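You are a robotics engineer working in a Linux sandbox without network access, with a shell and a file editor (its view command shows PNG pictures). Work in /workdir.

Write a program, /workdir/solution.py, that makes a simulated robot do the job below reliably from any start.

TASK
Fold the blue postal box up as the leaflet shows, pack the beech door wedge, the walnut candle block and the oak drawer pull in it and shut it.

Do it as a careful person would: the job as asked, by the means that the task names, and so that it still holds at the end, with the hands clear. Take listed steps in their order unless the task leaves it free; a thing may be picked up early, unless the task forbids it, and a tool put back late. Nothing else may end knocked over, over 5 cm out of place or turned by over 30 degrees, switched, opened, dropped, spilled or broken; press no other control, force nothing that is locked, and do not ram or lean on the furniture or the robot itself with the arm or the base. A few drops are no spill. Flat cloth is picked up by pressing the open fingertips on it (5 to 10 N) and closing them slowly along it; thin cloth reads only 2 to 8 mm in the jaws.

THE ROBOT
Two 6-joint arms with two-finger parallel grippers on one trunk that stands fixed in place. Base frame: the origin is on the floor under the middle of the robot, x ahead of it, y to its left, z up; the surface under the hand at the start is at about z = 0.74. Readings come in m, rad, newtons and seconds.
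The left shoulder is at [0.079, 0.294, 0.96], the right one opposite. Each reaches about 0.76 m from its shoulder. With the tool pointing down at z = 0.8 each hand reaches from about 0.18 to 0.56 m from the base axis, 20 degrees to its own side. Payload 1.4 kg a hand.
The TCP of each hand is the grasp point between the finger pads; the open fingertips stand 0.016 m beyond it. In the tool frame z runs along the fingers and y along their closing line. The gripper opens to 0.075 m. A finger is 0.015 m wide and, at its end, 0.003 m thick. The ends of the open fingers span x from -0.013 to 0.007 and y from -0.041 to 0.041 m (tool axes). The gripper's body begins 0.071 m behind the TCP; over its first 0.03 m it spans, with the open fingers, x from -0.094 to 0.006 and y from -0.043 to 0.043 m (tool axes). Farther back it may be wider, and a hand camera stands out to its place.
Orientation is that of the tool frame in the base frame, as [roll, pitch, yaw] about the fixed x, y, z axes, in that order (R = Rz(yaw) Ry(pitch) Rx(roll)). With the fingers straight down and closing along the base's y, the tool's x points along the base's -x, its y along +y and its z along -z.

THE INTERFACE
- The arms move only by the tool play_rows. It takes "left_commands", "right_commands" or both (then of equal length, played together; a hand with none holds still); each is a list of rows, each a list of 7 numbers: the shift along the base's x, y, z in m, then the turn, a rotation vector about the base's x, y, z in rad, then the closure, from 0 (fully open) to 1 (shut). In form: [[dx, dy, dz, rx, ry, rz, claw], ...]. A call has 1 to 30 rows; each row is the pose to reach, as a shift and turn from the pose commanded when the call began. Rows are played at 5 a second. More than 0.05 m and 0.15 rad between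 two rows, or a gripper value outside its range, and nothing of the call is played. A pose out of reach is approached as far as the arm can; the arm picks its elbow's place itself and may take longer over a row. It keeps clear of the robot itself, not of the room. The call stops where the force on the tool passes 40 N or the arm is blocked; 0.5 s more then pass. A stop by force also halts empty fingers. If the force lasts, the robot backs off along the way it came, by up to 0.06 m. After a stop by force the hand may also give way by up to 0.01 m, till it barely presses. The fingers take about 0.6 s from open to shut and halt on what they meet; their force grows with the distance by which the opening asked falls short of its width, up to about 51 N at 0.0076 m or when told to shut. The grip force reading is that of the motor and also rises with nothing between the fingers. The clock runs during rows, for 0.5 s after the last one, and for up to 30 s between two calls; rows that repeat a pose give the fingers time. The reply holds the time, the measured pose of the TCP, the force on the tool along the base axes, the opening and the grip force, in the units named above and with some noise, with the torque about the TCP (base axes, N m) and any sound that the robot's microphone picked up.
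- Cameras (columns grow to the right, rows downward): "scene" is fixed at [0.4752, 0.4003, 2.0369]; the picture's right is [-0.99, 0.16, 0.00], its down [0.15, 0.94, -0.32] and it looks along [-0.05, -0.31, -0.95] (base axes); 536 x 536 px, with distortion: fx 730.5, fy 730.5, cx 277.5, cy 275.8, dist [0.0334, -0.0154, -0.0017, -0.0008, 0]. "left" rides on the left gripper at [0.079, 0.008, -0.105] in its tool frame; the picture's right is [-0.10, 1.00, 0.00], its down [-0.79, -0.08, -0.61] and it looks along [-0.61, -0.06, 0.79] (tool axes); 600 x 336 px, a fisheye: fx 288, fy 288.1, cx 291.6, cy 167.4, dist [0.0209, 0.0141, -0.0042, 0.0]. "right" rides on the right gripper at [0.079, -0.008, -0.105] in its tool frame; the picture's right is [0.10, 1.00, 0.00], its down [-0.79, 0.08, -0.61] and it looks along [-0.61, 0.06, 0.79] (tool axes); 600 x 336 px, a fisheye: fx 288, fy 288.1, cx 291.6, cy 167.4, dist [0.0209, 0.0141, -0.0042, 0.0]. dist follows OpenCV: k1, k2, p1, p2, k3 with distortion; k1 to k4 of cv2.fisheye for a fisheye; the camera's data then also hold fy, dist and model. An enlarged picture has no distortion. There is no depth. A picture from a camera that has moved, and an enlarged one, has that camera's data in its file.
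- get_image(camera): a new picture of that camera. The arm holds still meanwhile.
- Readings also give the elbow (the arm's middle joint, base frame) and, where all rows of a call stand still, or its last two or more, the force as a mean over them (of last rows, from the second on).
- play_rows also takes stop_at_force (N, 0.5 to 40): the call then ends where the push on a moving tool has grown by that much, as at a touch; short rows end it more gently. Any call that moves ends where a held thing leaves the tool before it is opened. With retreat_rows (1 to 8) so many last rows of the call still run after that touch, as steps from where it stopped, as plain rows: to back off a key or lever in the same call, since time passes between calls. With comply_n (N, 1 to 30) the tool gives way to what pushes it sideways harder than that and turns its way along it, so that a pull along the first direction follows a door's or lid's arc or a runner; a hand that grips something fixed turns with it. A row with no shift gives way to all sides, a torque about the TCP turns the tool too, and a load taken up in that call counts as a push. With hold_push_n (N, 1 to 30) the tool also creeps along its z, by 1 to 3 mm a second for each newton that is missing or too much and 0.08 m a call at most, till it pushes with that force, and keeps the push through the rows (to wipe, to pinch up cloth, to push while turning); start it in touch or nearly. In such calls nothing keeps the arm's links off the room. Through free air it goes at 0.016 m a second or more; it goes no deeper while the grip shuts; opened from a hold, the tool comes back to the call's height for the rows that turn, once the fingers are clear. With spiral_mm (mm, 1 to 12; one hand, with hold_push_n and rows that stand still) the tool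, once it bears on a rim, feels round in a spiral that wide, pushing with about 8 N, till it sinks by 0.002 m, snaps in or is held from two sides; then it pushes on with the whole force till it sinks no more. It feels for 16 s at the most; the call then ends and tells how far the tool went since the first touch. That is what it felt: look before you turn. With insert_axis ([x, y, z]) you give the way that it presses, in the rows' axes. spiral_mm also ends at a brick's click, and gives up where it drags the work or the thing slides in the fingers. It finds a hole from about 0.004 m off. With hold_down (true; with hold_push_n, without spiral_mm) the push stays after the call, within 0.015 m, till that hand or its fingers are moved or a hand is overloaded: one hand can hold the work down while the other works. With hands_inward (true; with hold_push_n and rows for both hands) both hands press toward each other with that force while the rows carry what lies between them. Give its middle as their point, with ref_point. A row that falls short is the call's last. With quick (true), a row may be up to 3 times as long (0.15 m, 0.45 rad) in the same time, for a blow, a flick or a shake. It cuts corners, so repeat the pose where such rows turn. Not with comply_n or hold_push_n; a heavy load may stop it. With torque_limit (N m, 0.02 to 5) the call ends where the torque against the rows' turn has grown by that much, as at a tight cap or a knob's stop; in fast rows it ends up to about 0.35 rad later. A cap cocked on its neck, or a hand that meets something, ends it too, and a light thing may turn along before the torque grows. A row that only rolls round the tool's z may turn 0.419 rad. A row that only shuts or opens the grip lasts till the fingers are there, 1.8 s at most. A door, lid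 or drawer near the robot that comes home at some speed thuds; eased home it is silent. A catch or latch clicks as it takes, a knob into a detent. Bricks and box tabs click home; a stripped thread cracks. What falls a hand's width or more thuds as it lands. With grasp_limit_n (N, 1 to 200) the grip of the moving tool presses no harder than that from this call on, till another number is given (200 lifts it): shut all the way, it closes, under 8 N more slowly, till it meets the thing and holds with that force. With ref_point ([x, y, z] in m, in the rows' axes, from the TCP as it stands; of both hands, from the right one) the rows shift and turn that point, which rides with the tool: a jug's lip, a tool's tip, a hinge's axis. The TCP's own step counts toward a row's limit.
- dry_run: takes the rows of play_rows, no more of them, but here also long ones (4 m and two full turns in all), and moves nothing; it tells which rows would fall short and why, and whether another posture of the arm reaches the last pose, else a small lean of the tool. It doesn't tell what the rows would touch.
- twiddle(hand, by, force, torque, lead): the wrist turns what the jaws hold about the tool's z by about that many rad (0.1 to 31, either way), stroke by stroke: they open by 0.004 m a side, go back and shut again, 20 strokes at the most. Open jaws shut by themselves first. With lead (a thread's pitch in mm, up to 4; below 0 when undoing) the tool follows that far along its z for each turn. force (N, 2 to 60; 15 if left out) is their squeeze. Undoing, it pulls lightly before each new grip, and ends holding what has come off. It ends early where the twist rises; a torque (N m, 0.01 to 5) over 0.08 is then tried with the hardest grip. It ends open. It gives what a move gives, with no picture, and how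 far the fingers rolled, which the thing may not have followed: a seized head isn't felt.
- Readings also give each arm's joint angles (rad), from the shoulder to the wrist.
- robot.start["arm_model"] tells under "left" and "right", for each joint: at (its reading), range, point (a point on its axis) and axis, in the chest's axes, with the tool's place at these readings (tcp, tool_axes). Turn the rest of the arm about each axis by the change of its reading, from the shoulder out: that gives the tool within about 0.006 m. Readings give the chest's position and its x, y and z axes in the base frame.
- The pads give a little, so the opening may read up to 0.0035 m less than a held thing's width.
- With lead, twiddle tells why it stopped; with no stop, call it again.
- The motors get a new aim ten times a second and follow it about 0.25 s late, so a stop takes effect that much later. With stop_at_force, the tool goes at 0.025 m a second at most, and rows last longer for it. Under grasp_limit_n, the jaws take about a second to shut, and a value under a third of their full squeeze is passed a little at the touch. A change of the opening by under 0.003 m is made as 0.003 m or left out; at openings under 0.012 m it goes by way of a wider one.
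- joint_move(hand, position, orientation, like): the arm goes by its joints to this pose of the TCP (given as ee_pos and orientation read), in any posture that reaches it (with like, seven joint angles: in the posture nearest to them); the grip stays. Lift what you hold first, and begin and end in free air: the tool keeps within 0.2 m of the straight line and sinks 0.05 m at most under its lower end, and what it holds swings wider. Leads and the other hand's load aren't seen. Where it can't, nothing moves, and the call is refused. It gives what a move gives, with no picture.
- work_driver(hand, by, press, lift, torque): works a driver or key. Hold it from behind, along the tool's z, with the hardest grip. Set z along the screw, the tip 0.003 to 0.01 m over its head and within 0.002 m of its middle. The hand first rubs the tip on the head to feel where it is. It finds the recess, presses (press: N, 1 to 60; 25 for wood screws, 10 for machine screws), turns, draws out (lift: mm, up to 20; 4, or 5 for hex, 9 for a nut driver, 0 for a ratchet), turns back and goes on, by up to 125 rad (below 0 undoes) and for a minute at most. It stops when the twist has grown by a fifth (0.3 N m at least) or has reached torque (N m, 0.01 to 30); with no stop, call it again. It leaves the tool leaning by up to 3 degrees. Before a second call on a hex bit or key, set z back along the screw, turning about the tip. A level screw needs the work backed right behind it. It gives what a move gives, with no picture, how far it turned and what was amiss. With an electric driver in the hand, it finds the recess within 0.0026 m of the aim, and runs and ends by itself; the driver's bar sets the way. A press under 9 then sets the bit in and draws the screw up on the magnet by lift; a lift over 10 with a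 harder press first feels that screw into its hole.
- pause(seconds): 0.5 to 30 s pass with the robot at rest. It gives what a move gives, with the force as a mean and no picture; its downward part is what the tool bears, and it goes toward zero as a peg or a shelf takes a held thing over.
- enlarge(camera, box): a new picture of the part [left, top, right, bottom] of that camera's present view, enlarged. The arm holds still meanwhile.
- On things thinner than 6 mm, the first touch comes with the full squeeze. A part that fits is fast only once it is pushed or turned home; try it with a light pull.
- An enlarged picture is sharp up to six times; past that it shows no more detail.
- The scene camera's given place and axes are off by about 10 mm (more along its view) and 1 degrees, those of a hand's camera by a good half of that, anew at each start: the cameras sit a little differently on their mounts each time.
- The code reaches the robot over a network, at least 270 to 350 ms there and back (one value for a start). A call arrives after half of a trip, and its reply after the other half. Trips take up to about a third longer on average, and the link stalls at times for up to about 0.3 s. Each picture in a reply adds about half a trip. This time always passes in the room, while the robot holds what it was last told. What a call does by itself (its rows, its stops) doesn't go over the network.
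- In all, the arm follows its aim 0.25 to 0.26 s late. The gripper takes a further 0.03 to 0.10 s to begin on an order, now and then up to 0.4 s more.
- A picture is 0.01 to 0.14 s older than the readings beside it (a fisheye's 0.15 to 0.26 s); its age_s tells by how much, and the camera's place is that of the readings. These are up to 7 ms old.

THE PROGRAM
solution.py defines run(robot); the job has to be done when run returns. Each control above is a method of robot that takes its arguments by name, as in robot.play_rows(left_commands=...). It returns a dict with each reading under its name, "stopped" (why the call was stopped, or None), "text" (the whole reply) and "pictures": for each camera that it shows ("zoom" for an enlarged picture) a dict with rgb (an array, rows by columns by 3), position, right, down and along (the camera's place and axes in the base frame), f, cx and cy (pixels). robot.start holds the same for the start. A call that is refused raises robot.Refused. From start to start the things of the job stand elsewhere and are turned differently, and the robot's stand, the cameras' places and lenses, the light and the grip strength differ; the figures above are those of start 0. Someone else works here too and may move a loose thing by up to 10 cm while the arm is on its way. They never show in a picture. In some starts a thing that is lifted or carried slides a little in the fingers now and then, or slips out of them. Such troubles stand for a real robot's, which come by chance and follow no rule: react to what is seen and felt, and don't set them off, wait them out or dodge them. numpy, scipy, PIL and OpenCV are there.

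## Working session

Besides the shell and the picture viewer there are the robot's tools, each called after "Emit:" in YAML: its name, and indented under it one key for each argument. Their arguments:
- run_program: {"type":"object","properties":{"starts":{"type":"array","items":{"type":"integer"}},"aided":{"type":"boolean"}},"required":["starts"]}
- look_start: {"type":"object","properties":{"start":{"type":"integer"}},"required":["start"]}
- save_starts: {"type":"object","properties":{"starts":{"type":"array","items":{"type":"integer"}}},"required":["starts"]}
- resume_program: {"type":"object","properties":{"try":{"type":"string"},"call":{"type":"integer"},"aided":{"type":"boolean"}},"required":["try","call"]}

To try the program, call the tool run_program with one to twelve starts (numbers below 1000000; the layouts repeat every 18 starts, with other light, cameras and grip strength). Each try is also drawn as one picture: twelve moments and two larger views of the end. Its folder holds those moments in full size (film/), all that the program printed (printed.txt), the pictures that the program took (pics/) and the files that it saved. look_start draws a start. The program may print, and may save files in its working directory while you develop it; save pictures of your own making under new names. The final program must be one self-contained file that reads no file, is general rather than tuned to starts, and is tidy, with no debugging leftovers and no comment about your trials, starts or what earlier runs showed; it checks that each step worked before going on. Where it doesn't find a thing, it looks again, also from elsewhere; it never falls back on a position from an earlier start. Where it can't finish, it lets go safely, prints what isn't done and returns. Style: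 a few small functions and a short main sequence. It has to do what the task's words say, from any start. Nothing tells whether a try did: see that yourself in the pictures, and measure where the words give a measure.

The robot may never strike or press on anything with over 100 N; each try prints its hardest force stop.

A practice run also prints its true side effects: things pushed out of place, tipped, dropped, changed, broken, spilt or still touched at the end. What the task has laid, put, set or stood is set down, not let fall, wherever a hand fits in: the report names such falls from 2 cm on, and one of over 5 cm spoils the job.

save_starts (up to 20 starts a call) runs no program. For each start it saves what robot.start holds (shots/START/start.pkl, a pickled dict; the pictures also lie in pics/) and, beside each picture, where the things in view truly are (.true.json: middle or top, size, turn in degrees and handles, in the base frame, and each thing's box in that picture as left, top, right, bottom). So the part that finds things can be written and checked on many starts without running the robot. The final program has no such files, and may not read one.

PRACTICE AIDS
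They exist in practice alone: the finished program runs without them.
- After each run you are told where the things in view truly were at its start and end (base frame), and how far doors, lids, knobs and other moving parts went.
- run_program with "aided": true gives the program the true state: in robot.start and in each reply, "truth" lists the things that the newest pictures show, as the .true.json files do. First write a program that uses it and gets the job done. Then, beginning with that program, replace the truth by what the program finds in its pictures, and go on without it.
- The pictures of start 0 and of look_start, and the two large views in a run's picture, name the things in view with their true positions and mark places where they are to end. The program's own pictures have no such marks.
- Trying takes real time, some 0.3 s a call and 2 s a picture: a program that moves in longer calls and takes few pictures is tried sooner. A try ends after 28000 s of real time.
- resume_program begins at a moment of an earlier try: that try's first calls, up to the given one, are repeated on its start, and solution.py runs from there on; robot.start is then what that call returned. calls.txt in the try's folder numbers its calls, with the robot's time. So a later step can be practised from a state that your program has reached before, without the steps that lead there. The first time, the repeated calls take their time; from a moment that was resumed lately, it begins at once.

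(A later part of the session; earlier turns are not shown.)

```bash
cd /workdir; awk '/STEP 4/{f=1} f' runs/076_start21/log.txt | grep -v "BEND\|route" | sed -E 's/ flex.*\] F/ F/; s/ +/ /g; s/frontE/fE/g' | awk -F'[][ ]' '$2>=280 && $2<=332' | cut -c1-150; for s in 19 23 25 26 27 28 33 36 38; do echo -n "$s: "; grep -B9 "heard: click" runs/076_start$s/log.txt | grep -E "LIMIT|  at " | sed -E 's/.*(w[0-9.]+)/\1/; s/ (side|back|lid|box|front)[^ ]*=[^ ]*//g; s/ -?[0-9.]+[,)]//g' | tr '\n' '|' | cut -c1-220; echo; done
```

```text
[280 676s] at [ -7 -90 92] off [-7 -8 1] F [ 0 -1 -3] w70 rim=69.7 inner=108.5
[283 676s] look share 0.39 3.0s moved 2 err 2.2 0.6 0.1 rim:+11 inner:-10 | inner=108.1
[284 688s] at [ -3 -77 68] off [-3 -1 1] F [-1 -1 -3] w2 rim=70.1 inner=107.2
[285 692s] at [ 42 -78 69] off [-3 -2 2] F [ 0 -1 -4] w2 rim=70.2 inner=106.7
[286 698s] at [-50 -78 69] off [-5 -2 2] F [-3 3 -2] w2 inner=106.3
[287 703s] at [ -2 -76 69] off [-2 0 1] F [ 0 -2 -3] w2 inner=105.9
[290 705s] look share 0.53 0.1s moved 3 err 0.4 -0.3 0.3 rim:+11 | rim=70.1
[290 705s] PRINT the inner wall's tabs don't click home
[296 718s] look share 0.83 1.3s moved 1 err 0.3 -1.4 0.0 | 
[296 718s] plan ['front'] 0.010 left p[ 0. -85. 113.] cam -0 lean 15 to -0 HOLD p[ 0. 110. 3.] cam 0 lean 12 to 90
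[300 724s] LOOK share 0.36 0.2s moved 1 err 1.4 -2.6 0.2 front:-14 rim:-69 inner:-106 fE-:+4 | 
[302 733s] at [ -4 -40 44] off [-4 6 3] F [ 5 -11 1] w75 rim=56 inner=64 fE+=91 fE-=91 box=(398, -29, -178.0, 0)
[304 738s] at [ 0 -95 119] off [0 1 1] F [ 0 1 -3] w74 front=52 rim=50 inner=60 side+=82 fE+=87 fE-=87
[307 738s] LOOK share 0.36 0.4s moved 4 err -0.3 1.1 0.2 front:+12 rim:-49 inner:-59 fE-:+8 | 
[308 743s] at [ 1 -171 87] off [ 1 -1 0] F [-1 1 3] w52 
[309 745s] at [ -2 -138 88] off [-2 7 1] F [ 4 -5 0] w52 
[310 747s] at [ 2 -92 78] off [ 2 10 -4] F [ 5 -6 -1] w52 
[311 749s] at [ 9 -85 55] off [ 9 -1 -13] F [ 5 -5 1] w52 
[312 750s] at [ 9 -93 43] off [ 9 -18 -14] F [ 5 -6 1] w52 front=44 rim=51
[313 752s] at [ 9 -105 30] off [ 9 -40 -5] F [ 2 -8 4] w29 front=18 rim=65 inner=65
[314 754s] at [ 11 -106 13] off [ 11 -37 -2] F [ 2 -1 9] w29 front=0 rim=73 inner=76
[317 761s] at [ 8 -127 31] off [ 8 -49 10] F [ 1 -4 0] w2 rim=46 inner=56 backE-=84 box=(398, -30, -178.0, 0)
[319 764s] at [ 10 -126 24] off [ 10 -48 14] F [ 1 -5 18] w5 rim=25 inner=82
[321 768s] LIMIT 6 w5.2 rim=42 inner=65
[323 771s] LIMIT 4 w5.2 
[325 774s] LIMIT 2.500 w5.2 
[327 777s] LIMIT 1 w5.2 
[329 781s] at [ -3 -85 94] off [-3 -3 1] F [ 0 -1 -3] w70 front=13 rim=43 inner=64
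[331 781s] LOOK share 0.49 2.1s moved 2 err 0.7 2.2 0.1 rim:+9 fE-:+9 | 
19: w9 rim=71.1 inner=109.1|w9 rim=76.3 inner=104.0|w9.4 rim=76.4 inner=103.9|w9.4 rim=77.0 inner=103.3|w9.4 rim=77.1 inner=103.2|w9.4 rim=77.2 inner=103.1|w70 rim=79.4 inner=99.7|

23: w35 rim=89 inner=17|w34 rim=98 inner=55|w31 rim=97|w8 rim=65.9 inner=114.0|w9 rim=73.2 inner=107.0|w9.2 rim=74.9 inner=105.4|w9.2 rim=79.2 inner=101.1|

25: w9 rim=68.2 inner=111.9|w9 rim=72.5 inner=107.7|w9.3 rim=73.6 inner=106.6|w9.3 rim=75.1 inner=105.1|w9.3 rim=75.6 inner=104.7|w9.3 rim=75.9 inner=104.4|w70 rim=76.3 inner=102.7|

26: w9 rim=71.6 inner=108.5|w9 rim=74.7 inner=105.5|w9.3 rim=77.4 inner=102.9|w9.3 rim=78.4 inner=101.9|w9.3 rim=79.2 inner=101.2|w9.4 rim=79.3 inner=101.1|w70 rim=78.7 inner=100.4|

27: w30 rim=97 inner=62|w30 inner=59|w9 rim=69.2 inner=110.9|w9 rim=75.5 inner=104.7|w9.4 rim=77.1 inner=103.2|w9.4 rim=78.3 inner=102.1|w9.4 rim=79.3 inner=101.0|w9.4 rim=80.2 inner=100.2|

28: w30 inner=60|w8 rim=71.7 inner=108.5|w9 rim=75.3 inner=105.0|w9.2 rim=76.0 inner=104.3|w9.2 rim=76.9 inner=103.4|w9.2 rim=77.2 inner=103.1|w9.2 rim=77.4 inner=102.9|w70 rim=78.1 inner=100.9|

33: w31 rim=98 inner=56|w28 rim=95 inner=60|w8 rim=63.9 inner=115.9|w9 rim=70.2 inner=109.8|w9.3 rim=77.4 inner=102.9|w9.3 rim=78.4 inner=102.0|w9.3 rim=79.2 inner=101.1|w9.3 rim=79.8 inner=100.5|

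36: w50 rim=87 inner=25|w33 rim=92 inner=48|w30 rim=97 inner=55|w8 rim=66.7 inner=113.3|w9 rim=74.7 inner=105.5|w9.4 rim=80.0 inner=100.4|

38: w30 inner=58|w8 rim=66.8 inner=113.2|w9 rim=73.6 inner=106.6|w9.1 rim=74.5 inner=105.7|w9.3 rim=76.3 inner=103.9|w9.3 rim=77.6 inner=102.7|w9.3 rim=78.8 inner=101.6|w70 rim=78.6 inner=100.5|
```

```bash
cd /workdir; wc -l src/*.py; cat b.sh; cat src/k_fold.py
```

```text
   105 src/a_base.py
   149 src/b_arm.py
    61 src/c_cam.py
   112 src/d_box.py
   159 src/dev.py
   321 src/e_see.py
   161 src/f_move.py
    62 src/g_shape.py
   176 src/h_plan.py
   218 src/i_bench.py
   119 src/j_setup.py
   433 src/k_fold.py
   248 src/l_pack.py
   185 src/m_lid.py
    39 src/n_main.py
  2548 total
#!/bin/bash
# usage: b.sh 'python statement(s) for main(robot)' [extra file]
cd /workdir; cat src/[a-z]_*.py src/dev.py $2 > solution.py; printf 'def main(robot):\n    %s\n' "$1" >> solution.py
python3 -c "
import runpy; runpy.run_path('solution.py')" && python3 -m pyflakes solution.py 2>/dev/null | grep -v "redefinition\|imported but" | head


# ---------------------------------------------------------------- side walls, wings and flap

# For each kind of panel: how far it is bent (degrees), for how long (s), and at what angle it must rest at least.
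FOLDS = {"side": (150, 12, 77), "ear": (158, 5, 84), "wing": (165, 5, 92), "flap": (100, 0.5, 42)}


def kind(name):
    return name.strip("+-").split()[-1]


def sprung(angle):
    """Where a crease comes to rest that was bent so far."""
    return 0.57 * (angle - rad(12))


def stays_up(bench, name, slack=0):
    """Whether a panel rests steeply enough; a little less will do each time that it has been bent again."""
    return bench.box.angles[name] > rad(FOLDS[kind(name)][2] - max(3 * (bench.bends[name] - 1), slack))


def fold_each(bench, names, task_of, fold):
    """Folds panels till they all stay up, always the one within the best reach first."""
    left = names
    for _ in range(3 * len(names)):
        left = [name for name in names if not stays_up(bench, name, 0 if name in left else 6)]
        if not left:
            return
        tasks = [task_of(bench.box, name) for name in left]
        fold(bench, bench.plan(max(tasks, key=lambda task: bench.plan_at(bench.box.T, task).room)))
    raise Failed("a panel doesn't stay up")


class Nip:
    """The jaws stand across a crease: the inner finger pins the card, the outer one takes the panel up and over."""

    def __init__(self, name, yaw, pitch, along):
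        self.name, self.yaw, self.pitch, self.along = name, yaw, pitch, along

    def stroke(self, box, back, rolls, widths, press=0, lift=0, inward=0, height=0, squeeze=0, speed=0.05):
        """The inner finger stands so far back from the crease, and the hand rolls about its tip."""
        rolls, widths, press, lift, inward, height = np.broadcast_arrays(*map(np.atleast_1d, (rolls, widths, press, lift, inward, height)))
        none = np.zeros(len(rolls))
        R = leaning(self.yaw + none, np.pi + none, rolls) @ about(1, self.pitch)
        points = np.c_[none - back, none + self.along, CARD / 2 + height + corner_drop(R) + 0.002 * np.sin(rolls).clip(0)]
        pushes = np.c_[-inward, none, lift - press, none, -(press + lift) * widths / 2 * np.cos(rolls), none]
        return stroke(box.crease(self.name), R, points, widths, pushes, speed, -X)._replace(widths=widths - squeeze)


def nip_task(box, name):
    middle, aside = (0.225 * box.crease(name)[1, 1], 0.02) if kind(name) == "wing" else (0, 0.04)
    nips = [Nip(name, yaw, pitch, middle + along) for along in (0, aside, -aside) for yaw in rad([90, -90]) for pitch in rad([0, 15, -15])]
    return Task([Work([n.stroke(box, 0.025, 0, JAW, height=0.055), n.stroke(box, 0.025, rad([0, 30, 15]), [0.07, 0.06, 0.02], 28, 4, 4)],
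                      None, None, n.pitch ** 2 / 25, n) for n in nips], [name])


def nip_over(bench, arm, nip, back, roll):
    """Shuts the jaws on a raised panel till it is bent as far as its kind needs, and keeps it so."""
    bend, dwell, _ = FOLDS[kind(nip.name)]
    bend = rad(bend)
    last = max(back * np.cos(roll) + depth(nip.name) * np.cos(bend - roll) + 0.0015, back * np.sin(bend) / np.sin(bend - roll))
    widths = np.linspace(arm.width, min(last, arm.width), 5)[1:]
    rolls = np.interp(widths, [back, back + 0.02], [roll, roll if roll > 0.5 else roll / 2])
    bench.do(arm, nip.stroke(bench.box, back, rolls, widths, 25, inward=3, speed=0.02), grasp_limit_n=15)
    bench.hands.wait(dwell)
    bench.box.angles[nip.name] = sprung(bend)
    bench.bends[nip.name] += 1


def nip_once(bench, arm, nip, dig):
    """Bends a panel a stage further: first by friction at its edge, then from below. The outer finger presses down with dig."""
    box, r, rest = bench.box, depth(nip.name), bench.box.angles[nip.name]
    flat, tilt = rest < rad(4), rad(-2.5)
    back = min(JAW - r * np.cos(rest) - 0.005, r + 0.004)
    log("NIP", nip.name, round(np.degrees(rest)), 12, 2, "dig", dig, "toward %.2f" % ((box.T @ box.crease(nip.name))[:2, 0] @ unit((arm.tip()[:3, 3] - arm.foot)[:2])), "far %.2f" % np.linalg.norm((arm.tip()[:3, 3] - arm.foot)[:2]), "pitch %.0f" % np.degrees(nip.pitch))
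    edge, roll, least = back + r * np.cos(rest), np.arctan2(0.013, back), rest - rad(6)
    bench.expect(nip.name, 2 * rest + rad(8), least, rad(112))
    bench.do(arm, chain(nip.stroke(box, back, tilt, JAW, height=[0.012, 0.005]),
                        nip.stroke(box, back, tilt, [JAW, edge, edge, edge], [3, 6, 14, 21], [-1, -3, -dig, -dig]),
                        nip.stroke(box, back, tilt, edge, 25, -dig * flat, np.linspace(0, 2, 4), squeeze=0.008)),
             grasp_limit_n=12 if flat else 10)
    if rest < rad(45):
        back = np.clip(arm.width + 0.001 - r * np.cos(rest), back - 0.008, back)
        rolls = np.linspace(0, 5.8 * r if flat else rad(30), 4)
        widths = back * np.cos(rolls) + r * np.cos(np.arcsin(np.minimum(np.sin(rest) + back / r * np.sin(rolls), 0.8)))
        bench.do(arm, nip.stroke(box, back, rolls, widths, 28, [2, 5, 4, 4], 2, squeeze=0.011, speed=0.03))
        roll = rolls[-1]
        if flat and arm.width > widths[-1] - 0.0065:        # the edge didn't slip, which is easier felt than seen
            least = rad(6)
    if rest > rad(32):
        nip_over(bench, arm, nip, back, roll)
    widths = np.minimum(arm.width + np.array([0.005, 0.03, JAW, JAW]), JAW)
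    bench.do(arm, chain(nip.stroke(box, back, roll * np.array([1, 1, 0.5, 0]), widths, [24, 15, 10, 2]),
                        nip.stroke(box, back, 0, JAW, height=[0.004, 0.025])))
    bench.look(arm)
    bench.box.angles[nip.name] = max(bench.box.angles[nip.name], least)


def nip_up(bench, plan):
    """Raises a panel with one hand, till it stays up."""
    arm, nip = plan.arm, plan.work.how
    bench.begin(plan)
    rests = [-1, -1, -1, bench.box.angles[nip.name]]
    while rests[-1] > rests[-4] + rad(3) and not stays_up(bench, nip.name):
        nip_once(bench, arm, nip, 6 if rests[-1] < rad(4) and len(rests) % 2 else 3)
        rests.append(bench.box.angles[nip.name])
    bench.hands.line(arm, [raised(arm.tip(arm.goal), 0.045)], grasp_limit_n=200)
    if not stays_up(bench, nip.name):
        raise Failed("a panel doesn't come up")


# ---------------------------------------------------------------- the ears

class Ear:
    """The jaws stand astride an ear and turn with it about its crease, from the angle first to the angle last."""

    def __init__(self, name, flip, lean, first, last):
        self.name, self.flip, self.lean, self.first, self.last = name, flip, lean, first, last
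        self.cost = 0.012 * (last < rad(140)) + 0.016 * (rad(FOLDS["ear"][0]) - last) + 0.005 * np.linalg.norm(lean) + 0.008 * first

    def stroke(self, box, angles, width, height=0.032, slack=0):
        """With slack, the jaws allow for the side wall's leaning out."""
        side = "side" + self.name[-1]
        frame = box.folded({side: np.pi / 2}).crease(self.name)
        out = arc(1, angles) @ frame[:3, :3].T
        yaw = azimuth(arc(self.flip, np.maximum(angles, self.first)) @ frame[:3, :3].T)
        width = width + 0.03 * np.sin(self.first - np.array(angles)).clip(0)
        points = frame[:3, 3] * [1, 1, 0] + (0.039 + 0.005 * self.flip) * out + np.multiply.outer(height + 0 * yaw, Z)
        points += np.multiply.outer(slack * 0.045 * np.cos(box.angles[side]), PANELS[side][2])
        return Stroke(pose(upright(yaw) @ about(1, -(heading(yaw) @ self.lean)), points), width + 0 * yaw, wrench(0 * points), 0.07)

    def entering(self, box, above):
        return self.stroke(box, [box.angles[self.name]] * 2, 0.044, np.array([above, 0.032]), np.array([1, 0.7]))


def ear_task(box, name):
    side, end = 1 if name[-1] == "+" else -1, 1 if name[0] == "b" else -1
    holds = presses([[u, v, CARD] for u, v in ((-0.03 * side, -0.04 * end), (0, -0.11 * end), (0.05, -0.17), (-0.05, -0.17),
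                                               (0.06, 0.18), (-0.06, 0.18), (0.06, 0.27), (-0.06, 0.27))])
    start, until = box.angles[name], rad(FOLDS["ear"][0])
    ears = [Ear(name, flip, lean, first, last) for last in (until, rad(144), rad(110)) if last > min(1.75 * start + 0.3, until - 0.01)
            for first in (0, rad(45)) for flip in (1, -1) for lean in (0 * X, 0.3 * X, -0.3 * X, 0.3 * Y, -0.3 * Y)
            if last < until or lean[1] * end <= 0]      # leant over the crease, a finger would push the side wall out
    return Task([Work([ear.entering(box, 0.075), ear.stroke(box, np.linspace(start, ear.last, 7), 0.004),
                       ear.stroke(box, sprung(ear.last), 0.02, 0.075)], holds, -10 * Z, ear.cost, ear) for ear in ears],
                [name], [{name: angle} for angle in rad([45, 90, 135])])


def fold_ear(bench, plan):
    arm, ear = plan.arm, plan.work.how
    bench.begin(plan)
    box, start, rest = bench.box, bench.box.angles[ear.name], sprung(ear.last)
    bench.do(arm, ear.entering(box, 0.05))
    bench.expect(ear.name, rest, start - rad(6), rad(112))
    bench.hands.grip(arm, ear.stroke(box, start, 0.0035).widths[0])
    bench.do(arm, ear.stroke(box, np.linspace(start, ear.last, 12), 0.0035))
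    bench.hands.wait(FOLDS["ear"][1] * (4 if rad(140) < ear.last < rad(150) else 1))
    bench.bends[ear.name] += ear.last > rad(140)
    bench.do(arm, chain(ear.stroke(box, np.linspace(ear.last, rest, 6), np.linspace(0.0035, 0.016, 6)), ear.stroke(box, rest, 0.02, 0.075)))
    bench.end(plan)


# ---------------------------------------------------------------- raising the front wall

def bend_of(box):
    """How far the inner wall is turned from the front wall."""
    return box.angles["rim"] + box.angles["inner"]


def behind_edge(front, bend, sink):
    """Where a fingertip stands behind the inner wall, so far under its edge, in the frame of the front wall's crease."""
    slope = front + bend
    edge = arc(0.0508, front) + arc(0.0069, front + bend / 2) + arc(0.0491, slope) + arc(CARD / 2, slope - np.pi / 2)
    return edge - arc(sink, np.maximum(slope, np.pi / 2))


def expect_front(bench, front, rim):
    """Tells the next look at what angles the front wall and its rim are likely to rest, and that it may be otherwise."""
    bench.box = bench.box.folded({"front": front, "rim": rim})
    bench.guesses = [{"front": f, "rim": r} for f in np.arange(0, front + rad(15), rad(2.2)) for r in np.arange(0, rim + rad(28), rad(4))]


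class Pad:
    """The pad of the outer finger at the far edge of the front wall's panels, in the frame of that wall's crease."""
    r, lift = 0.1068, 2.6

    def __init__(self, R, along):
        self.R, self.along = R, along * Y

    def stroke(self, box, points, pushes=(0, 0, 0), speed=0.06):
        return stroke(box.crease("front"), self.R, points + self.along + corner_drop(self.R) * Z, 0.04, pushes, speed, X)

    def beside(self, *heights):
        return (self.r + 0.007) * X + np.outer(np.array(heights) - CARD / 2, Z)

    def lifting(self, box, press):
        """Lands beside the flat panels, presses on their edge and takes it up by friction."""
        up = rad([2, 10, 25, 40])
        pushes = arc(-np.array([press, 10, 8, 5]), 0.9 * up) + arc(self.lift * np.array([0.3, 0.8, 1, 1]), 0.9 * up + np.pi / 2)
        return [self.stroke(box, self.beside(0.015, 0.004, 0, 0), np.outer([0, 0, -3, -4], Z), 0.05),
                self.stroke(box, self.beside(0, 0, 0) - 0.007 * X, [[-4, 0, -3], [-0.8 * press, 0, -3], [-press, 0, -2]], 0.02),
                self.stroke(box, arc(self.r - 0.003, up) - CARD / 2 * Z, pushes, 0.04), self.stroke(box, self.beside(0.04))]

    def entering(self, box):
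        """Gets under the raised edge."""
        under = behind_edge(box.angles["front"], bend_of(box), 0.012).clip(0)
        return self.stroke(box, under + [[0.009, 0, 0.03], [0.009, 0, 0.002], [0.009, 0, 0], 0 * X], np.outer([0, 0, 0, -3], X), 0.05)


def way(*rows):
    """Points and pushes from rows of x and z in mm, and of the push along them in N."""
    rows = np.insert(np.reshape(rows, (-1, 2, 2)), 1, 0, axis=2)
    return rows[:, 0] / 1e3, rows[:, 1]


# The pad creases the rim while the wall is low, out of the ears' way, and then takes the wall up by its ridge.
CREASING = way((84, 49, -6, -2), (64, 56, -4, -1.5), (50, 56, -3.7, -1.5), (43, 54, -3.7, -1.5), (40, 53, -3.7, -1.5))
UNDER_RIDGE = way((94, 46, 0, 0), (94, 4, 0, 0), (88, 0, 0, -1), (60, -1, -3, -2), (52, -1, -6, -1.5))
RAISING = way((50, 8, -6, 1.5), (43, 19, -6, 1), (32, 29, -6, 0), (18, 36, -5, 0), (18, 36, -5, 0))
LEAVING = way((66, 30, 0, 0), (74, 125, 0, 0))


def front_task(box):
    frame, works = box.crease("front"), []
    for along in (0, 0.018, -0.018):
        holds = presses(apply(frame, [[-back, along + aside, CARD / 2] for back in (0.085, 0.11) for aside in (0, 0.018, -0.018)]))
        for yaw in (np.pi / 2, -np.pi / 2):
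            for pitch in rad([0, 15, -15]):
                pad = Pad(leaning(yaw, 0, rad(5)) @ about(1, pitch), along)
                strokes = [pad.stroke(box, pad.beside(0.05)), pad.lifting(box, 11)[2], pad.stroke(box, *RAISING), pad.stroke(box, *LEAVING)]
                works.append(Work(strokes, holds, 6.6 * frame[:3, 0] - 20 * Z, abs(pitch) / 140, pad))
    return Task(works, family("front"), [{"front": front, "rim": rad(50)} for front in rad([45, 75])])


def break_front(bench, arm, pad):
    """Breaks the front wall's creases, so that a fingertip fits under the far edge."""
    for press in (7, 10, 5, 12, 8, None):
        if bench.box.angles["front"] + bend_of(bench.box) / 2 > rad(7):
            return
        if not press:
            raise Failed("the front wall doesn't come up")
        expect_front(bench, rad(8), rad(12))
        log("   TRY", press)
        for s in pad.lifting(bench.box, press):
            bench.do(arm, s, hold=20)
        bench.look(arm)


def crease_rim(bench, arm, pad):
    offset = np.zeros(3)
    bench.do(arm, pad.entering(bench.box), hold=HOLD)
    for point, push in zip(*CREASING):
        bench.do(arm, pad.stroke(bench.box, point + offset, push), hold=HOLD)
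        offset += 0.6 * (point - bench.place(arm, "front", 1)) * [1, 0, 1]


def raise_front(bench):
    """Creases the front wall's rim, and bends the wall up till it stays well off the table."""
    if bench.box.angles["front"] > rad(20):
        return
    plan = bench.plan(front_task(bench.box))
    arm, pad = plan.arm, plan.work.how
    bench.begin(plan)
    break_front(bench, arm, pad)
    if bend_of(bench.box) < rad(36):
        crease_rim(bench, arm, pad)
    expect_front(bench, rad(32), rad(48))
    for part in (UNDER_RIDGE, RAISING, LEAVING):
        bench.do(arm, pad.stroke(bench.box, *part), hold=20)
    bench.end(plan)
    if bench.box.angles["front"] < rad(20):
        raise Failed("the front wall doesn't stay up")


# ---------------------------------------------------------------- rolling the inner wall over the ears

ROLLED = {name: rad(angle) for name, angle in (("front", 90), ("rim", 81), ("inner", 98), ("side+", 89), ("side-", 89),
                                               ("front ear+", 90), ("front ear-", 90))}
OFFSETS = np.array([[-0.018, 0, -0.028], [0.025, 0, 0.015]])       # how far a hand that lags may be aimed off its way


def rolling_front(bends):
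    """At what angle the front wall stands while a finger holds the inner wall turned so far."""
    return np.interp(bends, rad([50, 60, 74, 88, 102]), rad([55, 67, 76, 83, 86]))


def rolling_finger(bends):
    """Where that finger is."""
    sink = np.interp(bends, rad([115, 145]), [0.014, 0.012])
    return behind_edge(rolling_front(bends), bends, sink) + np.outer(np.interp(bends, rad([60, 120]), [0.003, 0]), X)


class Roller:
    """The outer finger raises the front wall and backs it, and the inner one rolls its top over the ears."""

    def __init__(self, R, anew):
        self.R, self.lean = R, rad(26) * anew       # anew: the top is bent right over from an earlier try

    def stroke(self, box, points, widths, pushes=(0, 0, 0), speed=0.06, side=0 * X, lean=0.0):
        return stroke(box.crease("front"), about(1, lean) @ self.R, np.array(points) + corner_drop(self.R) * Z, widths, pushes, speed, side)

    def raising(self, box):
        """Comes down behind the wall, and takes it up by its ridge."""
        fronts = np.linspace(box.angles["front"], np.pi / 2, 6)
        points = (arc(0.0508, fronts) + 0.002 * X - np.outer(np.interp(fronts, rad([30, 60]), [0.018, 0.013]), Z)).clip(0)
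        behind = max(points[0, 0], behind_edge(fronts[0], bend_of(box), 0)[0, 0]) + 0.014
        pushes = np.outer(np.interp(fronts, rad([45, 80]), [6, 4]), -X)
        return self.stroke(box, np.vstack([[behind, 0, 0.11], [behind, 0, points[0, 2]], points]), JAW, np.vstack([0 * X, 0 * X, pushes]), 0.05, X)

    def freeing(self, box):
        return self.stroke(box, [[0.046, 0, 0.037], [0.052, 0, 0.115]], JAW, speed=0.08, side=X)

    def entering(self, box):
        """The inner finger comes down behind the inner wall; over one that is bent right over, it is lifted instead."""
        if self.lean:
            return self.stroke(box, [[0.002, 0, 0.036]] * 2, [JAW, 0.046], -4 * X, side=X, lean=self.lean)
        return self.stroke(box, behind_edge(box.angles["front"], bend_of(box), 0.014) + [[0.017, 0, 0.036], [0.017, 0, 0.002]], 0.05, side=-X)

    def rolling(self, box, bend, height, offset=0):
        """From the given height of the inner finger on; the outer one closes in only once it is below the wall's top."""
        lean = np.clip((height - 0.036) / 0.04, 0, self.lean)
        point = rolling_finger(bend)
        push = arc(np.interp(bend, rad([50, 85]), [1, 5]), rolling_front(bend) + bend + np.pi / 2)
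        width = (0.0055 - point[0, 0]) / np.cos(lean) if height - 0.04 * lean < 0.046 else 0.05
        return self.stroke(box, point + offset, width, np.minimum(push, [2, 0, 9]), side=-X, lean=lean)

    def pinching(self, box, heights, press=0):
        return self.stroke(box, np.outer(heights, Z) - 0.0035 * X, 0, -press * Z, 0.03)

    def leaving(self, box):
        return self.stroke(box, np.outer([0.01, 0.015, 0.02, 0.09], Z), [0.03, 0.05, 0.07, 0.07], speed=0.08)

    def pressing(self, box, along, force):
        top = np.array([-0.006, along, 0.054])
        return self.stroke(box, top + np.outer([0.012, 0, 0, 0, 0, 0.012], Z), 0.003, np.outer([0, 2, force, force, 0, 0], -Z))


def roll_task(box):
    holds = presses([[u, v, CARD] for v in (0.05, 0.11, 0.18, 0.26) for u in (0, 0.02, -0.02)])
    rollers = [Roller(upright(yaw) @ about(1, pitch), bend_of(box) > rad(78)) for yaw in (np.pi / 2, -np.pi / 2) for pitch in rad([0, 15, -15, 30, -30])]
    return Task([Work([roller.raising(box), roller.entering(box.folded({"front": rad(52)})),
                       *(roller.rolling(box, bend, 0.04) for bend in rad([90, 160])), roller.leaving(box)],
                      holds, np.array([0, -4.2, -HOLD]), abs(roller.R[2, 0]) / 140, roller) for roller in rollers],
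                family("front") + ["front ear+", "front ear-"], [{"front": a, "rim": b, "inner": 0} for a, b in rad([[45, 45], [90, 50], [90, 100]])])


def doubt_front(bench):
    """Tells the next look that the front wall may be rolled in, or have sprung open."""
    bench.guesses = [ROLLED] + [{"front": f, "rim": b, "inner": b} for f in rad(np.arange(24, 76, 3)) for b in rad(np.arange(0, 61, 4))]


def right_front(bench, arm, roller):
    """Bends the front wall upright, so that it stays half way up."""
    box = bench.box
    bench.do(arm, roller.raising(box), hold=HOLD)
    bench.expect("front", rad(47), rad(25), rad(62))
    bench.hands.wait(1)
    bench.do(arm, roller.freeing(box), hold=HOLD)
    bench.look(arm)
    if bench.box.angles["front"] < rad(35):
        raise Failed("the front wall doesn't stay up")


def roll_down(bench, arm, roller):
    """Turns the inner wall down in steps, each from where the finger has got to; tells whether it got there."""
    bends, offset = rad(np.arange(181)), np.zeros(3)
    for _ in range(16):
        place = bench.place(arm, "front", -1) * [1, 0, 1]
        bend = bends[np.linalg.norm(rolling_finger(bends) - place, axis=1).argmin()]
        log("   BEND", round(np.degrees(rolling_front(bend))), round(np.degrees(bend)), "place", np.round(place * 1e3)[::2], "offset", np.round(offset * 1e3)[::2])
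        if bend > rad(142):
            return True
        aim = min(bend + rad(15 if rad(68) < bend < rad(115) else 25), rad(154))
        bench.do(arm, roller.rolling(bench.box, aim, place[2], offset), hold=HOLD)
        offset += 0.5 * (rolling_finger(aim)[0] - bench.place(arm, "front", -1)) * [1, 0, 1]
        offset.clip(*OFFSETS, offset)
    return False


def pinch_upright(bench, arm, roller):
    """Pinches the inner wall upright, and lets it go so gently that its tabs drop into the mouths of their slots."""
    box, aim, offset = bench.box, np.array([-0.012, 0, 0.012]), np.zeros(3)
    for _ in range(3):
        bench.do(arm, roller.stroke(box, aim + offset, 0.03, -3 * Z), hold=HOLD)
        if bench.place(arm, "front")[2] < aim[2] + 0.005:
            break
        offset += (aim - bench.place(arm, "front")) * Z
    bench.hands.wait(2)
    bench.hands.grip(arm, 0)
    bench.do(arm, roller.pinching(box, offset[2] + np.array([0.012, 0.018, 0.018]), -4), hold=10)
    bench.hands.grip(arm, 0, grasp_limit_n=9)
    bench.do(arm, roller.pinching(box, offset[2] + np.array([0.018, 0.007, 0.007]), 5), hold=10)
    for limit in (6, 4, 2.5, 1):
        bench.hands.grip(arm, 0, grasp_limit_n=limit)
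        bench.hands.wait(1)
        log("   LIMIT", limit, "w%.1f" % (arm.width * 1e3), tr())
    bench.hands.grip(arm, 0.016, grasp_limit_n=200)


def roll_over(bench, arm, roller):
    """Turns the inner wall down over the ears."""
    if roller.lean:
        bench.do(arm, roller.raising(bench.box), hold=HOLD)
    else:
        right_front(bench, arm, roller)
    box = bench.box
    bench.do(arm, roller.entering(box), hold=HOLD)
    if roll_down(bench, arm, roller):
        pinch_upright(bench, arm, roller)
    bench.do(arm, roller.leaving(box), hold=10)
    bench.box = box.folded({name: ROLLED[name] for name in ("front", "rim", "inner")})
    doubt_front(bench)
    bench.look(arm)


def roll_front(bench):
    """Rolls the front wall's top over the ears, and presses on it till both tabs have clicked home."""
    plan = bench.plan(roll_task(bench.box))
    arm, roller = plan.arm, plan.work.how
    bench.begin(plan)
    if bench.box.angles["front"] < rad(80):
        roll_over(bench, arm, roller)
        bench.hands.clicks *= bench.box.angles["front"] > rad(80)
    for along, force in ((0, 16), (0.045, 24), (-0.045, 24), (0, 30)):
        if bench.hands.clicks < 2 and bench.box.angles["front"] > rad(80):
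            with suppress(Failed):
                bench.do(arm, roller.pressing(bench.box, along, force), hold=10)
    bench.end(plan)
    if bench.hands.clicks < 2 or bench.box.angles["front"] < rad(80):
        doubt_front(bench)
        raise Failed("the inner wall's tabs don't click home")
    bench.locked = ROLLED
```

```bash
cd /workdir; cat src/l_pack.py src/n_main.py; grep -n CROWD src/*.py my/*.py
```

```text
# ---------------------------------------------------------------- packing

GRIP_AT = {"beech": (-0.015, -0.032, 0.005), "walnut": (0, 0.012, -0.012), "oak": (0, 0.028, -0.028)}
# Where a leaning fingertip may press on an item: along it, how far beyond its middle as the finger points, and how high.
TOPS = {"beech": [(-0.03, 0.004, 0.026), (0, 0.004, 0.019), (0.03, 0.004, 0.011)], "walnut": [(0, 0.031, 0.028), (0, 0.026, 0.028)],
        "oak": [(0, 0.007, 0.028), (0.02, 0.007, 0.028), (-0.02, 0.007, 0.028)]}
SLOTS = {"oak": (-0.051, -0.002), "beech": (0.044, -0.002), "walnut": (-0.006, 0.035)}      # in the box, or mirrored
ROOM = np.array([[-0.07, -0.062], [0.07, 0.074]])       # the part of the floor that the wings and the flap leave free
Carry = namedtuple("Carry", "room arm grip mirror slot")


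def item_turns(name):
    return np.arange(0, 2 * np.pi, np.pi / 2 if name == "walnut" else np.pi)


def item_grips(name):
    """Poses of the fingertips in an item's frame, and what speaks against each."""
    grips, costs = [], []
    for yaw, along, pitch, roll in product(item_turns(name), GRIP_AT[name], rad(np.arange(-50, 51, 10)), rad([0, 10, -10])):
        R = about(2, yaw) @ about(0, roll) @ about(1, pitch) @ upright(0.0)
        at = along * (heading(yaw) if name == "walnut" else X) + R[:, 2] * [0.012, 0.012, 0]
        grips.append(pose(R, at + (0.004 + corner_drop(R) + 0.02 * abs(roll)) * Z))
        costs.append(0.006 * pitch ** 2 + 0.03 * abs(roll) + 0.1 * abs(along - GRIP_AT[name][0]))
    return np.array(grips), np.array(costs)


def jaws_for(bench, name):
    """The opening with which the fingers go down beside an item: narrower in the box."""
    return min(SIZES[name][1] + (0.012 if in_box(bench, bench.items[name]) else 0.026), JAW)


def in_box(bench, T):
    return (np.abs(apply(inv(bench.box.T), T[:3, 3])[:2]) < 0.085).all()


def best_carry(bench, name, box):
    """The arm, the grip and the item's place in a box that leave the most room."""
    T, (grips, costs) = bench.items[name], item_grips(name)
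    contents = [grown(item_block(other, box.T @ at), -0.006) for other, at in bench.packed.items()]
    things, panels, best = bench.things(name) + contents, box.blocks(), Carry(-1, None, None, None, None)
    for arm in bench.hands.arms:
        def room(poses, width):
            return elbow_room(arm, np.array(poses), width, 0 * Z, things, panels)[3].min(0)
        picking = np.minimum(room([raised(T @ grips, height) for height in (0, 0.05, 0.08)], jaws_for(bench, name)), 0.01)
        able = np.argsort(costs - picking)[:120]
        for mirror, yaw in product(bench.mirrors, item_turns(name)):
            slot = pose(about(2, yaw + np.pi / 2), [mirror * SLOTS[name][0], SLOTS[name][1], CARD])
            down = box.T @ slot @ grips[able]
            score = np.minimum(picking[able], room([down, raised(down, 0.07)], SIZES[name][1] + 0.008)) - costs[able]
            if score.max() > best.room:
                best = Carry(score.max(), arm, grips[able[score.argmax()]], mirror, slot)
    return best


def same_place(A, B):
    return np.abs(place_of(inv(A) @ B) * [1, 1, 0.05]).max() < 0.008


def refit(bench, name, arm=None):
    """Finds an item more exactly near its known place, also as a hand sees it; tells whether it is there."""
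    known = bench.items[name]
    views = [bench.hand_view(arm)] if arm else []
    views.append(bench.scene_view(apply(known, 2 * item_corners(name))))
    T, matches = fit_item([past_walls(view, bench.box, known[:3, 3]) for view in views], name, place_of(known), [0.024, 0.024, 0.3], trust=0.3)
    log("refit", name, (place_of(T) - place_of(bench.items[name])) * [1e3, 1e3, 57], np.round(matches, 2))
    found = max(matches) > (0.35 if same_place(known, T) else 0.48)
    if found:
        bench.items[name] = raised(T, CARD * in_box(bench, T))
    return found


def lies_in_box(bench, name, view):
    """Looks for an item all over the box's floor."""
    box = bench.box
    close = past_walls(closer(bench, view, apply(box.T, box.corners(["floor", "side+", "side-"]))), box, box.T[:3, 3])
    T, (match,) = fit_item([close], name, place_of(box.T), [0.078, 0.078, np.pi], bench.contents())
    log("in box", name, match)
    if match > 0.55 and in_box(bench, T):
        bench.items[name] = raised(T, CARD)
    return name in bench.items


def lookouts(bench):
    """Views of the table, one after the other: the scene camera's, then those of the hands from above."""
    bench.stand_by()
    bench.look()
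    yield bench.scene_view()
    for arm, yaw in product(bench.hands.arms, (np.pi, 0.0)):
        T = pose(leaning(yaw, np.pi, 0.4), [0.48, 0.5 * arm.foot[1], TABLE + 0.22])
        bench.travel({arm: T, bench.hands.other(arm): standby(bench.hands.other(arm))})
        yield bench.hand_view(arm)


def find_item(bench, name, arm):
    """Looks for an item where it was, and else in the box and over the whole table."""
    if name in bench.items and refit(bench, name, arm):
        return
    bench.items.pop(name, None)
    if not any(lies_in_box(bench, name, view) or spot(bench, name, view) for view in lookouts(bench)):
        raise Failed(f"the {name} piece isn't to be seen")


def still_there(bench, name, arm):
    """Whether a close look shows an item just about where it was thought to be."""
    before = bench.items[name]
    return refit(bench, name, arm) and same_place(before, bench.items[name])


def holds_item(arm):
    return arm.width > 0.012


def pick_up(bench, name, carry):
    """Takes an item from where a close look shows it; tells whether the hand has it."""
    hands, arm, before = bench.hands, carry.arm, bench.items[name]
    bench.travel({arm: raised(before @ carry.grip, 0.06), hands.other(arm): standby(hands.other(arm))}, {arm: jaws_for(bench, name)})
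    if not still_there(bench, name, arm):
        return False
    T = bench.items[name] @ carry.grip
    hands.line(arm, [raised(T, 0.035), raised(T, 0.01), T], 0.07)
    hands.grip(arm, 0, grasp_limit_n=35)
    hands.line(arm, [raised(T, 0.08)], 0.1)
    log("  held", arm.width * 1e3)
    return holds_item(arm)


def set_down(bench, arm, T):
    """Lowers what the hand holds till it stands, and lets go."""
    hands = bench.hands
    hands.line(arm, [raised(T, 0.034)], 0.08)
    hands.settle(arm, raised(T, 0.034), 0.0015, 2)
    hands.line(arm, [raised(T, 0.004), raised(T, -0.004)], 0.05)
    hands.grip(arm, arm.width + 0.011, grasp_limit_n=200)
    hands.line(arm, [raised(T, 0.07)], 0.1)


def put_in(bench, name, carry):
    """Carries the item in the hand to its place in the box."""
    arm, came_from = carry.arm, bench.items.pop(name)
    ends = np.outer([-1, 1], X) * (SIZES[name][0] / 2 - 0.015) + 0.014 * Z
    arm.load = np.c_[apply(inv(carry.grip), np.linspace(*ends, 4)), np.full(4, 0.02)]
    try:
        bench.travel({arm: raised(bench.box.T @ carry.slot @ carry.grip, 0.07)})
        bench.look(arm)
        if holds_item(arm):
            set_down(bench, arm, bench.box.T @ carry.slot @ carry.grip)
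            bench.items[name], bench.mirrors = bench.box.T @ carry.slot, [carry.mirror]
    except Failed:
        bench.travel({arm: raised(came_from @ carry.grip, 0.08)})
        set_down(bench, arm, came_from @ carry.grip)
        raise
    finally:
        arm.load = Arm.load


def shift_nearer(bench, name, tippy):
    """The free way that brings an item best within reach; one that is tippy goes lengthwise."""
    T = bench.items[name]
    shifts = np.array([far * heading(way) for far in (0.04, 0.08, 0.12, 0.16, 0.2) for way in rad(np.arange(90, 271, 15))])
    ways = apply(T, item_corners(name)) + np.multiply.outer(np.linspace(0, 1, 7), shifts)[:, :, None]
    clear = gaps((ways, 0), bench.things(name) + bench.box.blocks()).min(-1)
    free = (clear >= np.minimum(clear[0], np.linspace(0, 0.03, 7)[:, None]) - 0.001).all(0) & (inside(bench.table, ways[-1]).min(-1) > 0)
    far = np.min([np.linalg.norm((T[:3, 3] + shifts - arm.foot)[:, :2], axis=1) for arm in bench.hands.arms], 0)
    topples = tippy * (np.abs(unit(shifts) @ T[:3, 1]) > 0.58)
    return shifts[np.argmin(np.maximum(far, 0.48) + 0.1 * np.linalg.norm(shifts, axis=1) + 0.5 * topples + ~free)]


def skew_grips(name, T):
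    """Poses of jaws that may stand askew and turn an item as they shut, and what speaks against each."""
    grips, costs = item_grips(name)
    skews = np.array([0, 0.25, -0.25] + [0.5, -0.5] * (name != "walnut"))
    return (np.vstack([T @ pose(about(2, skew) @ grips[:, :3, :3], grips[:, :3, 3]) for skew in skews]),
            np.add.outer(0.02 * skews ** 2, costs).ravel())


def top_presses(name, T):
    """Poses of shut jaws whose lowest corner bears on an item, and what speaks against each."""
    R = leaning(*rad(list(product(range(0, 360, 20), range(120, 241, 15), (20, 35, 45, 52, 58, 63, 68)))).T)
    along, beyond, height = np.array(TOPS[name]).T[..., None, None]
    corner = 0.006 * np.tanh(8 * R[:, 2, :1]) * R[:, :, 0]
    poses = pose(R, T[:3, 3] + along * T[:3, 0] + beyond * heading(azimuth(R[:, :, 2])) + height * Z + corner).reshape(-1, 4, 4)
    return poses, 0.005 * poses[:, 2, 2] + 0.1 * (poses[:, 2, 3] - TABLE)


def plan_draw(bench, name):
    """The arm, its pose, its opening and its pressure with which to slide an item nearer, and the shift."""
    arms, things, panels = bench.hands.arms, bench.things(name), bench.box.blocks()
    for poses_on, width, press, share, least in ((skew_grips, JAW, 0, 1, 0), (skew_grips, JAW, 0, 0.5, -0.003), (top_presses, 0, 5, 1, -0.006)):
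        (downs, costs), shift = poses_on(name, bench.items[name]), share * shift_nearer(bench, name, press > 0 and name != "walnut")
        ways = np.stack([raised(downs, 0.04), downs, pose(p=shift) @ downs])
        rooms = np.array([elbow_room(arm, ways, width, -press * Z, things, panels)[3].min(0) for arm in arms])
        merit = np.minimum(rooms, 0.01) - costs - (rooms < least) - 0.002 * bench.rng.random(rooms.shape)
        side, best = np.unravel_index(merit.argmax(), rooms.shape)
        log("draw", name, shift, rooms[side, best], np.round(downs[best, :3, 2], 2), "press", press)
        if rooms[side, best] >= least:
            return arms[side], downs[best], width, press, shift
    raise Failed(f"the {name} piece is out of reach")


def draw_near(bench, name):
    """Slides an item that lies too far off nearer: in the jaws, or else under a fingertip."""
    hands, before = bench.hands, bench.items[name]
    arm, down, width, press, shift = plan_draw(bench, name)
    bench.travel({arm: raised(down, 0.04), hands.other(arm): standby(hands.other(arm))}, {arm: width})
    if still_there(bench, name, arm):
        down = bench.items[name] @ inv(before) @ down
        hands.line(arm, [raised(down, 0.006), down, down, down], 0.06, push=np.outer([0, 0.2, 0.8, 1], -press * Z))
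        if width:
            hands.grip(arm, 0, grasp_limit_n=25)
        hands.line(arm, [down, pose(p=shift) @ down], 0.06, push=press * (0.4 * unit(shift) - Z))
        if width:
            hands.grip(arm, arm.width + 0.02, grasp_limit_n=200)
        hands.line(arm, [arm.tip(), raised(arm.tip(), 0.06)], 0.1)
        bench.items[name] = pose(p=shift) @ bench.items[name]
    bench.stand_by()
    spot_again(bench, name)


def make_reachable(bench, name, room):
    """Slides the box to where a hand can take an item to it, or else draws the item nearer."""
    places, costs, stops = bench.places()
    for k in np.argsort(costs + 0.004 * bench.rng.random(len(costs)))[:200:8]:
        if best_carry(bench, name, Box(places[k], bench.box.angles)).room > max(room + 0.003, -0.002):
            return slide(bench, stops[k])
    draw_near(bench, name)


def pack(name, bench):
    """Puts an item in the box; if it slips on the way or comes to lie badly, it is taken anew."""
    arm = None
    for _ in range(12):
        find_item(bench, name, arm)
        T = inv(bench.box.T) @ bench.items[name]
        corners = apply(T, item_corners(name))[:, :2]
        if (corners > ROOM[0]).all() and (corners < ROOM[1]).all():
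            bench.packed[name] = T
            del bench.items[name]
            return
        carry = best_carry(bench, name, bench.box)
        log("carry", name, carry.room, carry.arm.side, carry.mirror, np.round(carry.grip[:3, 3] * 1e3), np.round(carry.grip[:3, 2], 2))
        arm = carry.arm if carry.room > -0.005 else None
        if arm is None:
            make_reachable(bench, name, carry.room)
        elif pick_up(bench, name, carry):
            put_in(bench, name, carry)
    raise Failed(f"the {name} piece doesn't get into the box")


# ---------------------------------------------------------------- the job

STEPS = [("finding the things", calibrate),
         ("folding the side walls up", lambda bench: fold_each(bench, ["side+", "side-"], nip_task, nip_up)),
         ("folding the ears in", lambda bench: fold_each(bench, [name for name in NAMES if kind(name) == "ear"], ear_task, fold_ear)),
         ("folding the front wall up", raise_front),
         ("rolling the inner wall in", roll_front),
         ("folding the wings and the flap up", lambda bench: fold_each(bench, ["wing+", "wing-", "flap"], nip_task, nip_up)),
         ("folding the back wall up", raise_back),
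         ("packing the drawer pull", partial(pack, "oak")),
         ("packing the door wedge", partial(pack, "beech")),
         ("packing the candle block", partial(pack, "walnut")),
         ("shutting the lid", shut_lid)]


def attempt(bench, step, tries=5):
    """Does a step; where it goes wrong, lets go, looks again and starts it over. Tells whether it got done."""
    for k in range(tries):
        bench.whim = 0.012 if k else 0.001
        try:
            if k:
                bench.let_go()
            if k and step is not calibrate:
                bench.look()
            step(bench)
            return True
        except (Failed, bench.hands.robot.Refused) as trouble:
            print(trouble)
    return False


def run(robot):
    bench = Bench(robot)
    left = list(dropwhile(lambda step: attempt(bench, step[1]), STEPS))
    with suppress(Failed, robot.Refused):
        bench.let_go()
    print("Not done: " + ", ".join(what for what, _ in left) if left else "The box is folded, packed and shut.")
src/e_see.py:268:        crowd = np.exp(-((pixels[:, None] - pixels) ** 2).sum(-1) / CROWD).sum(1)
my/reg2.py:11:        globals()['CROWD']=c
```

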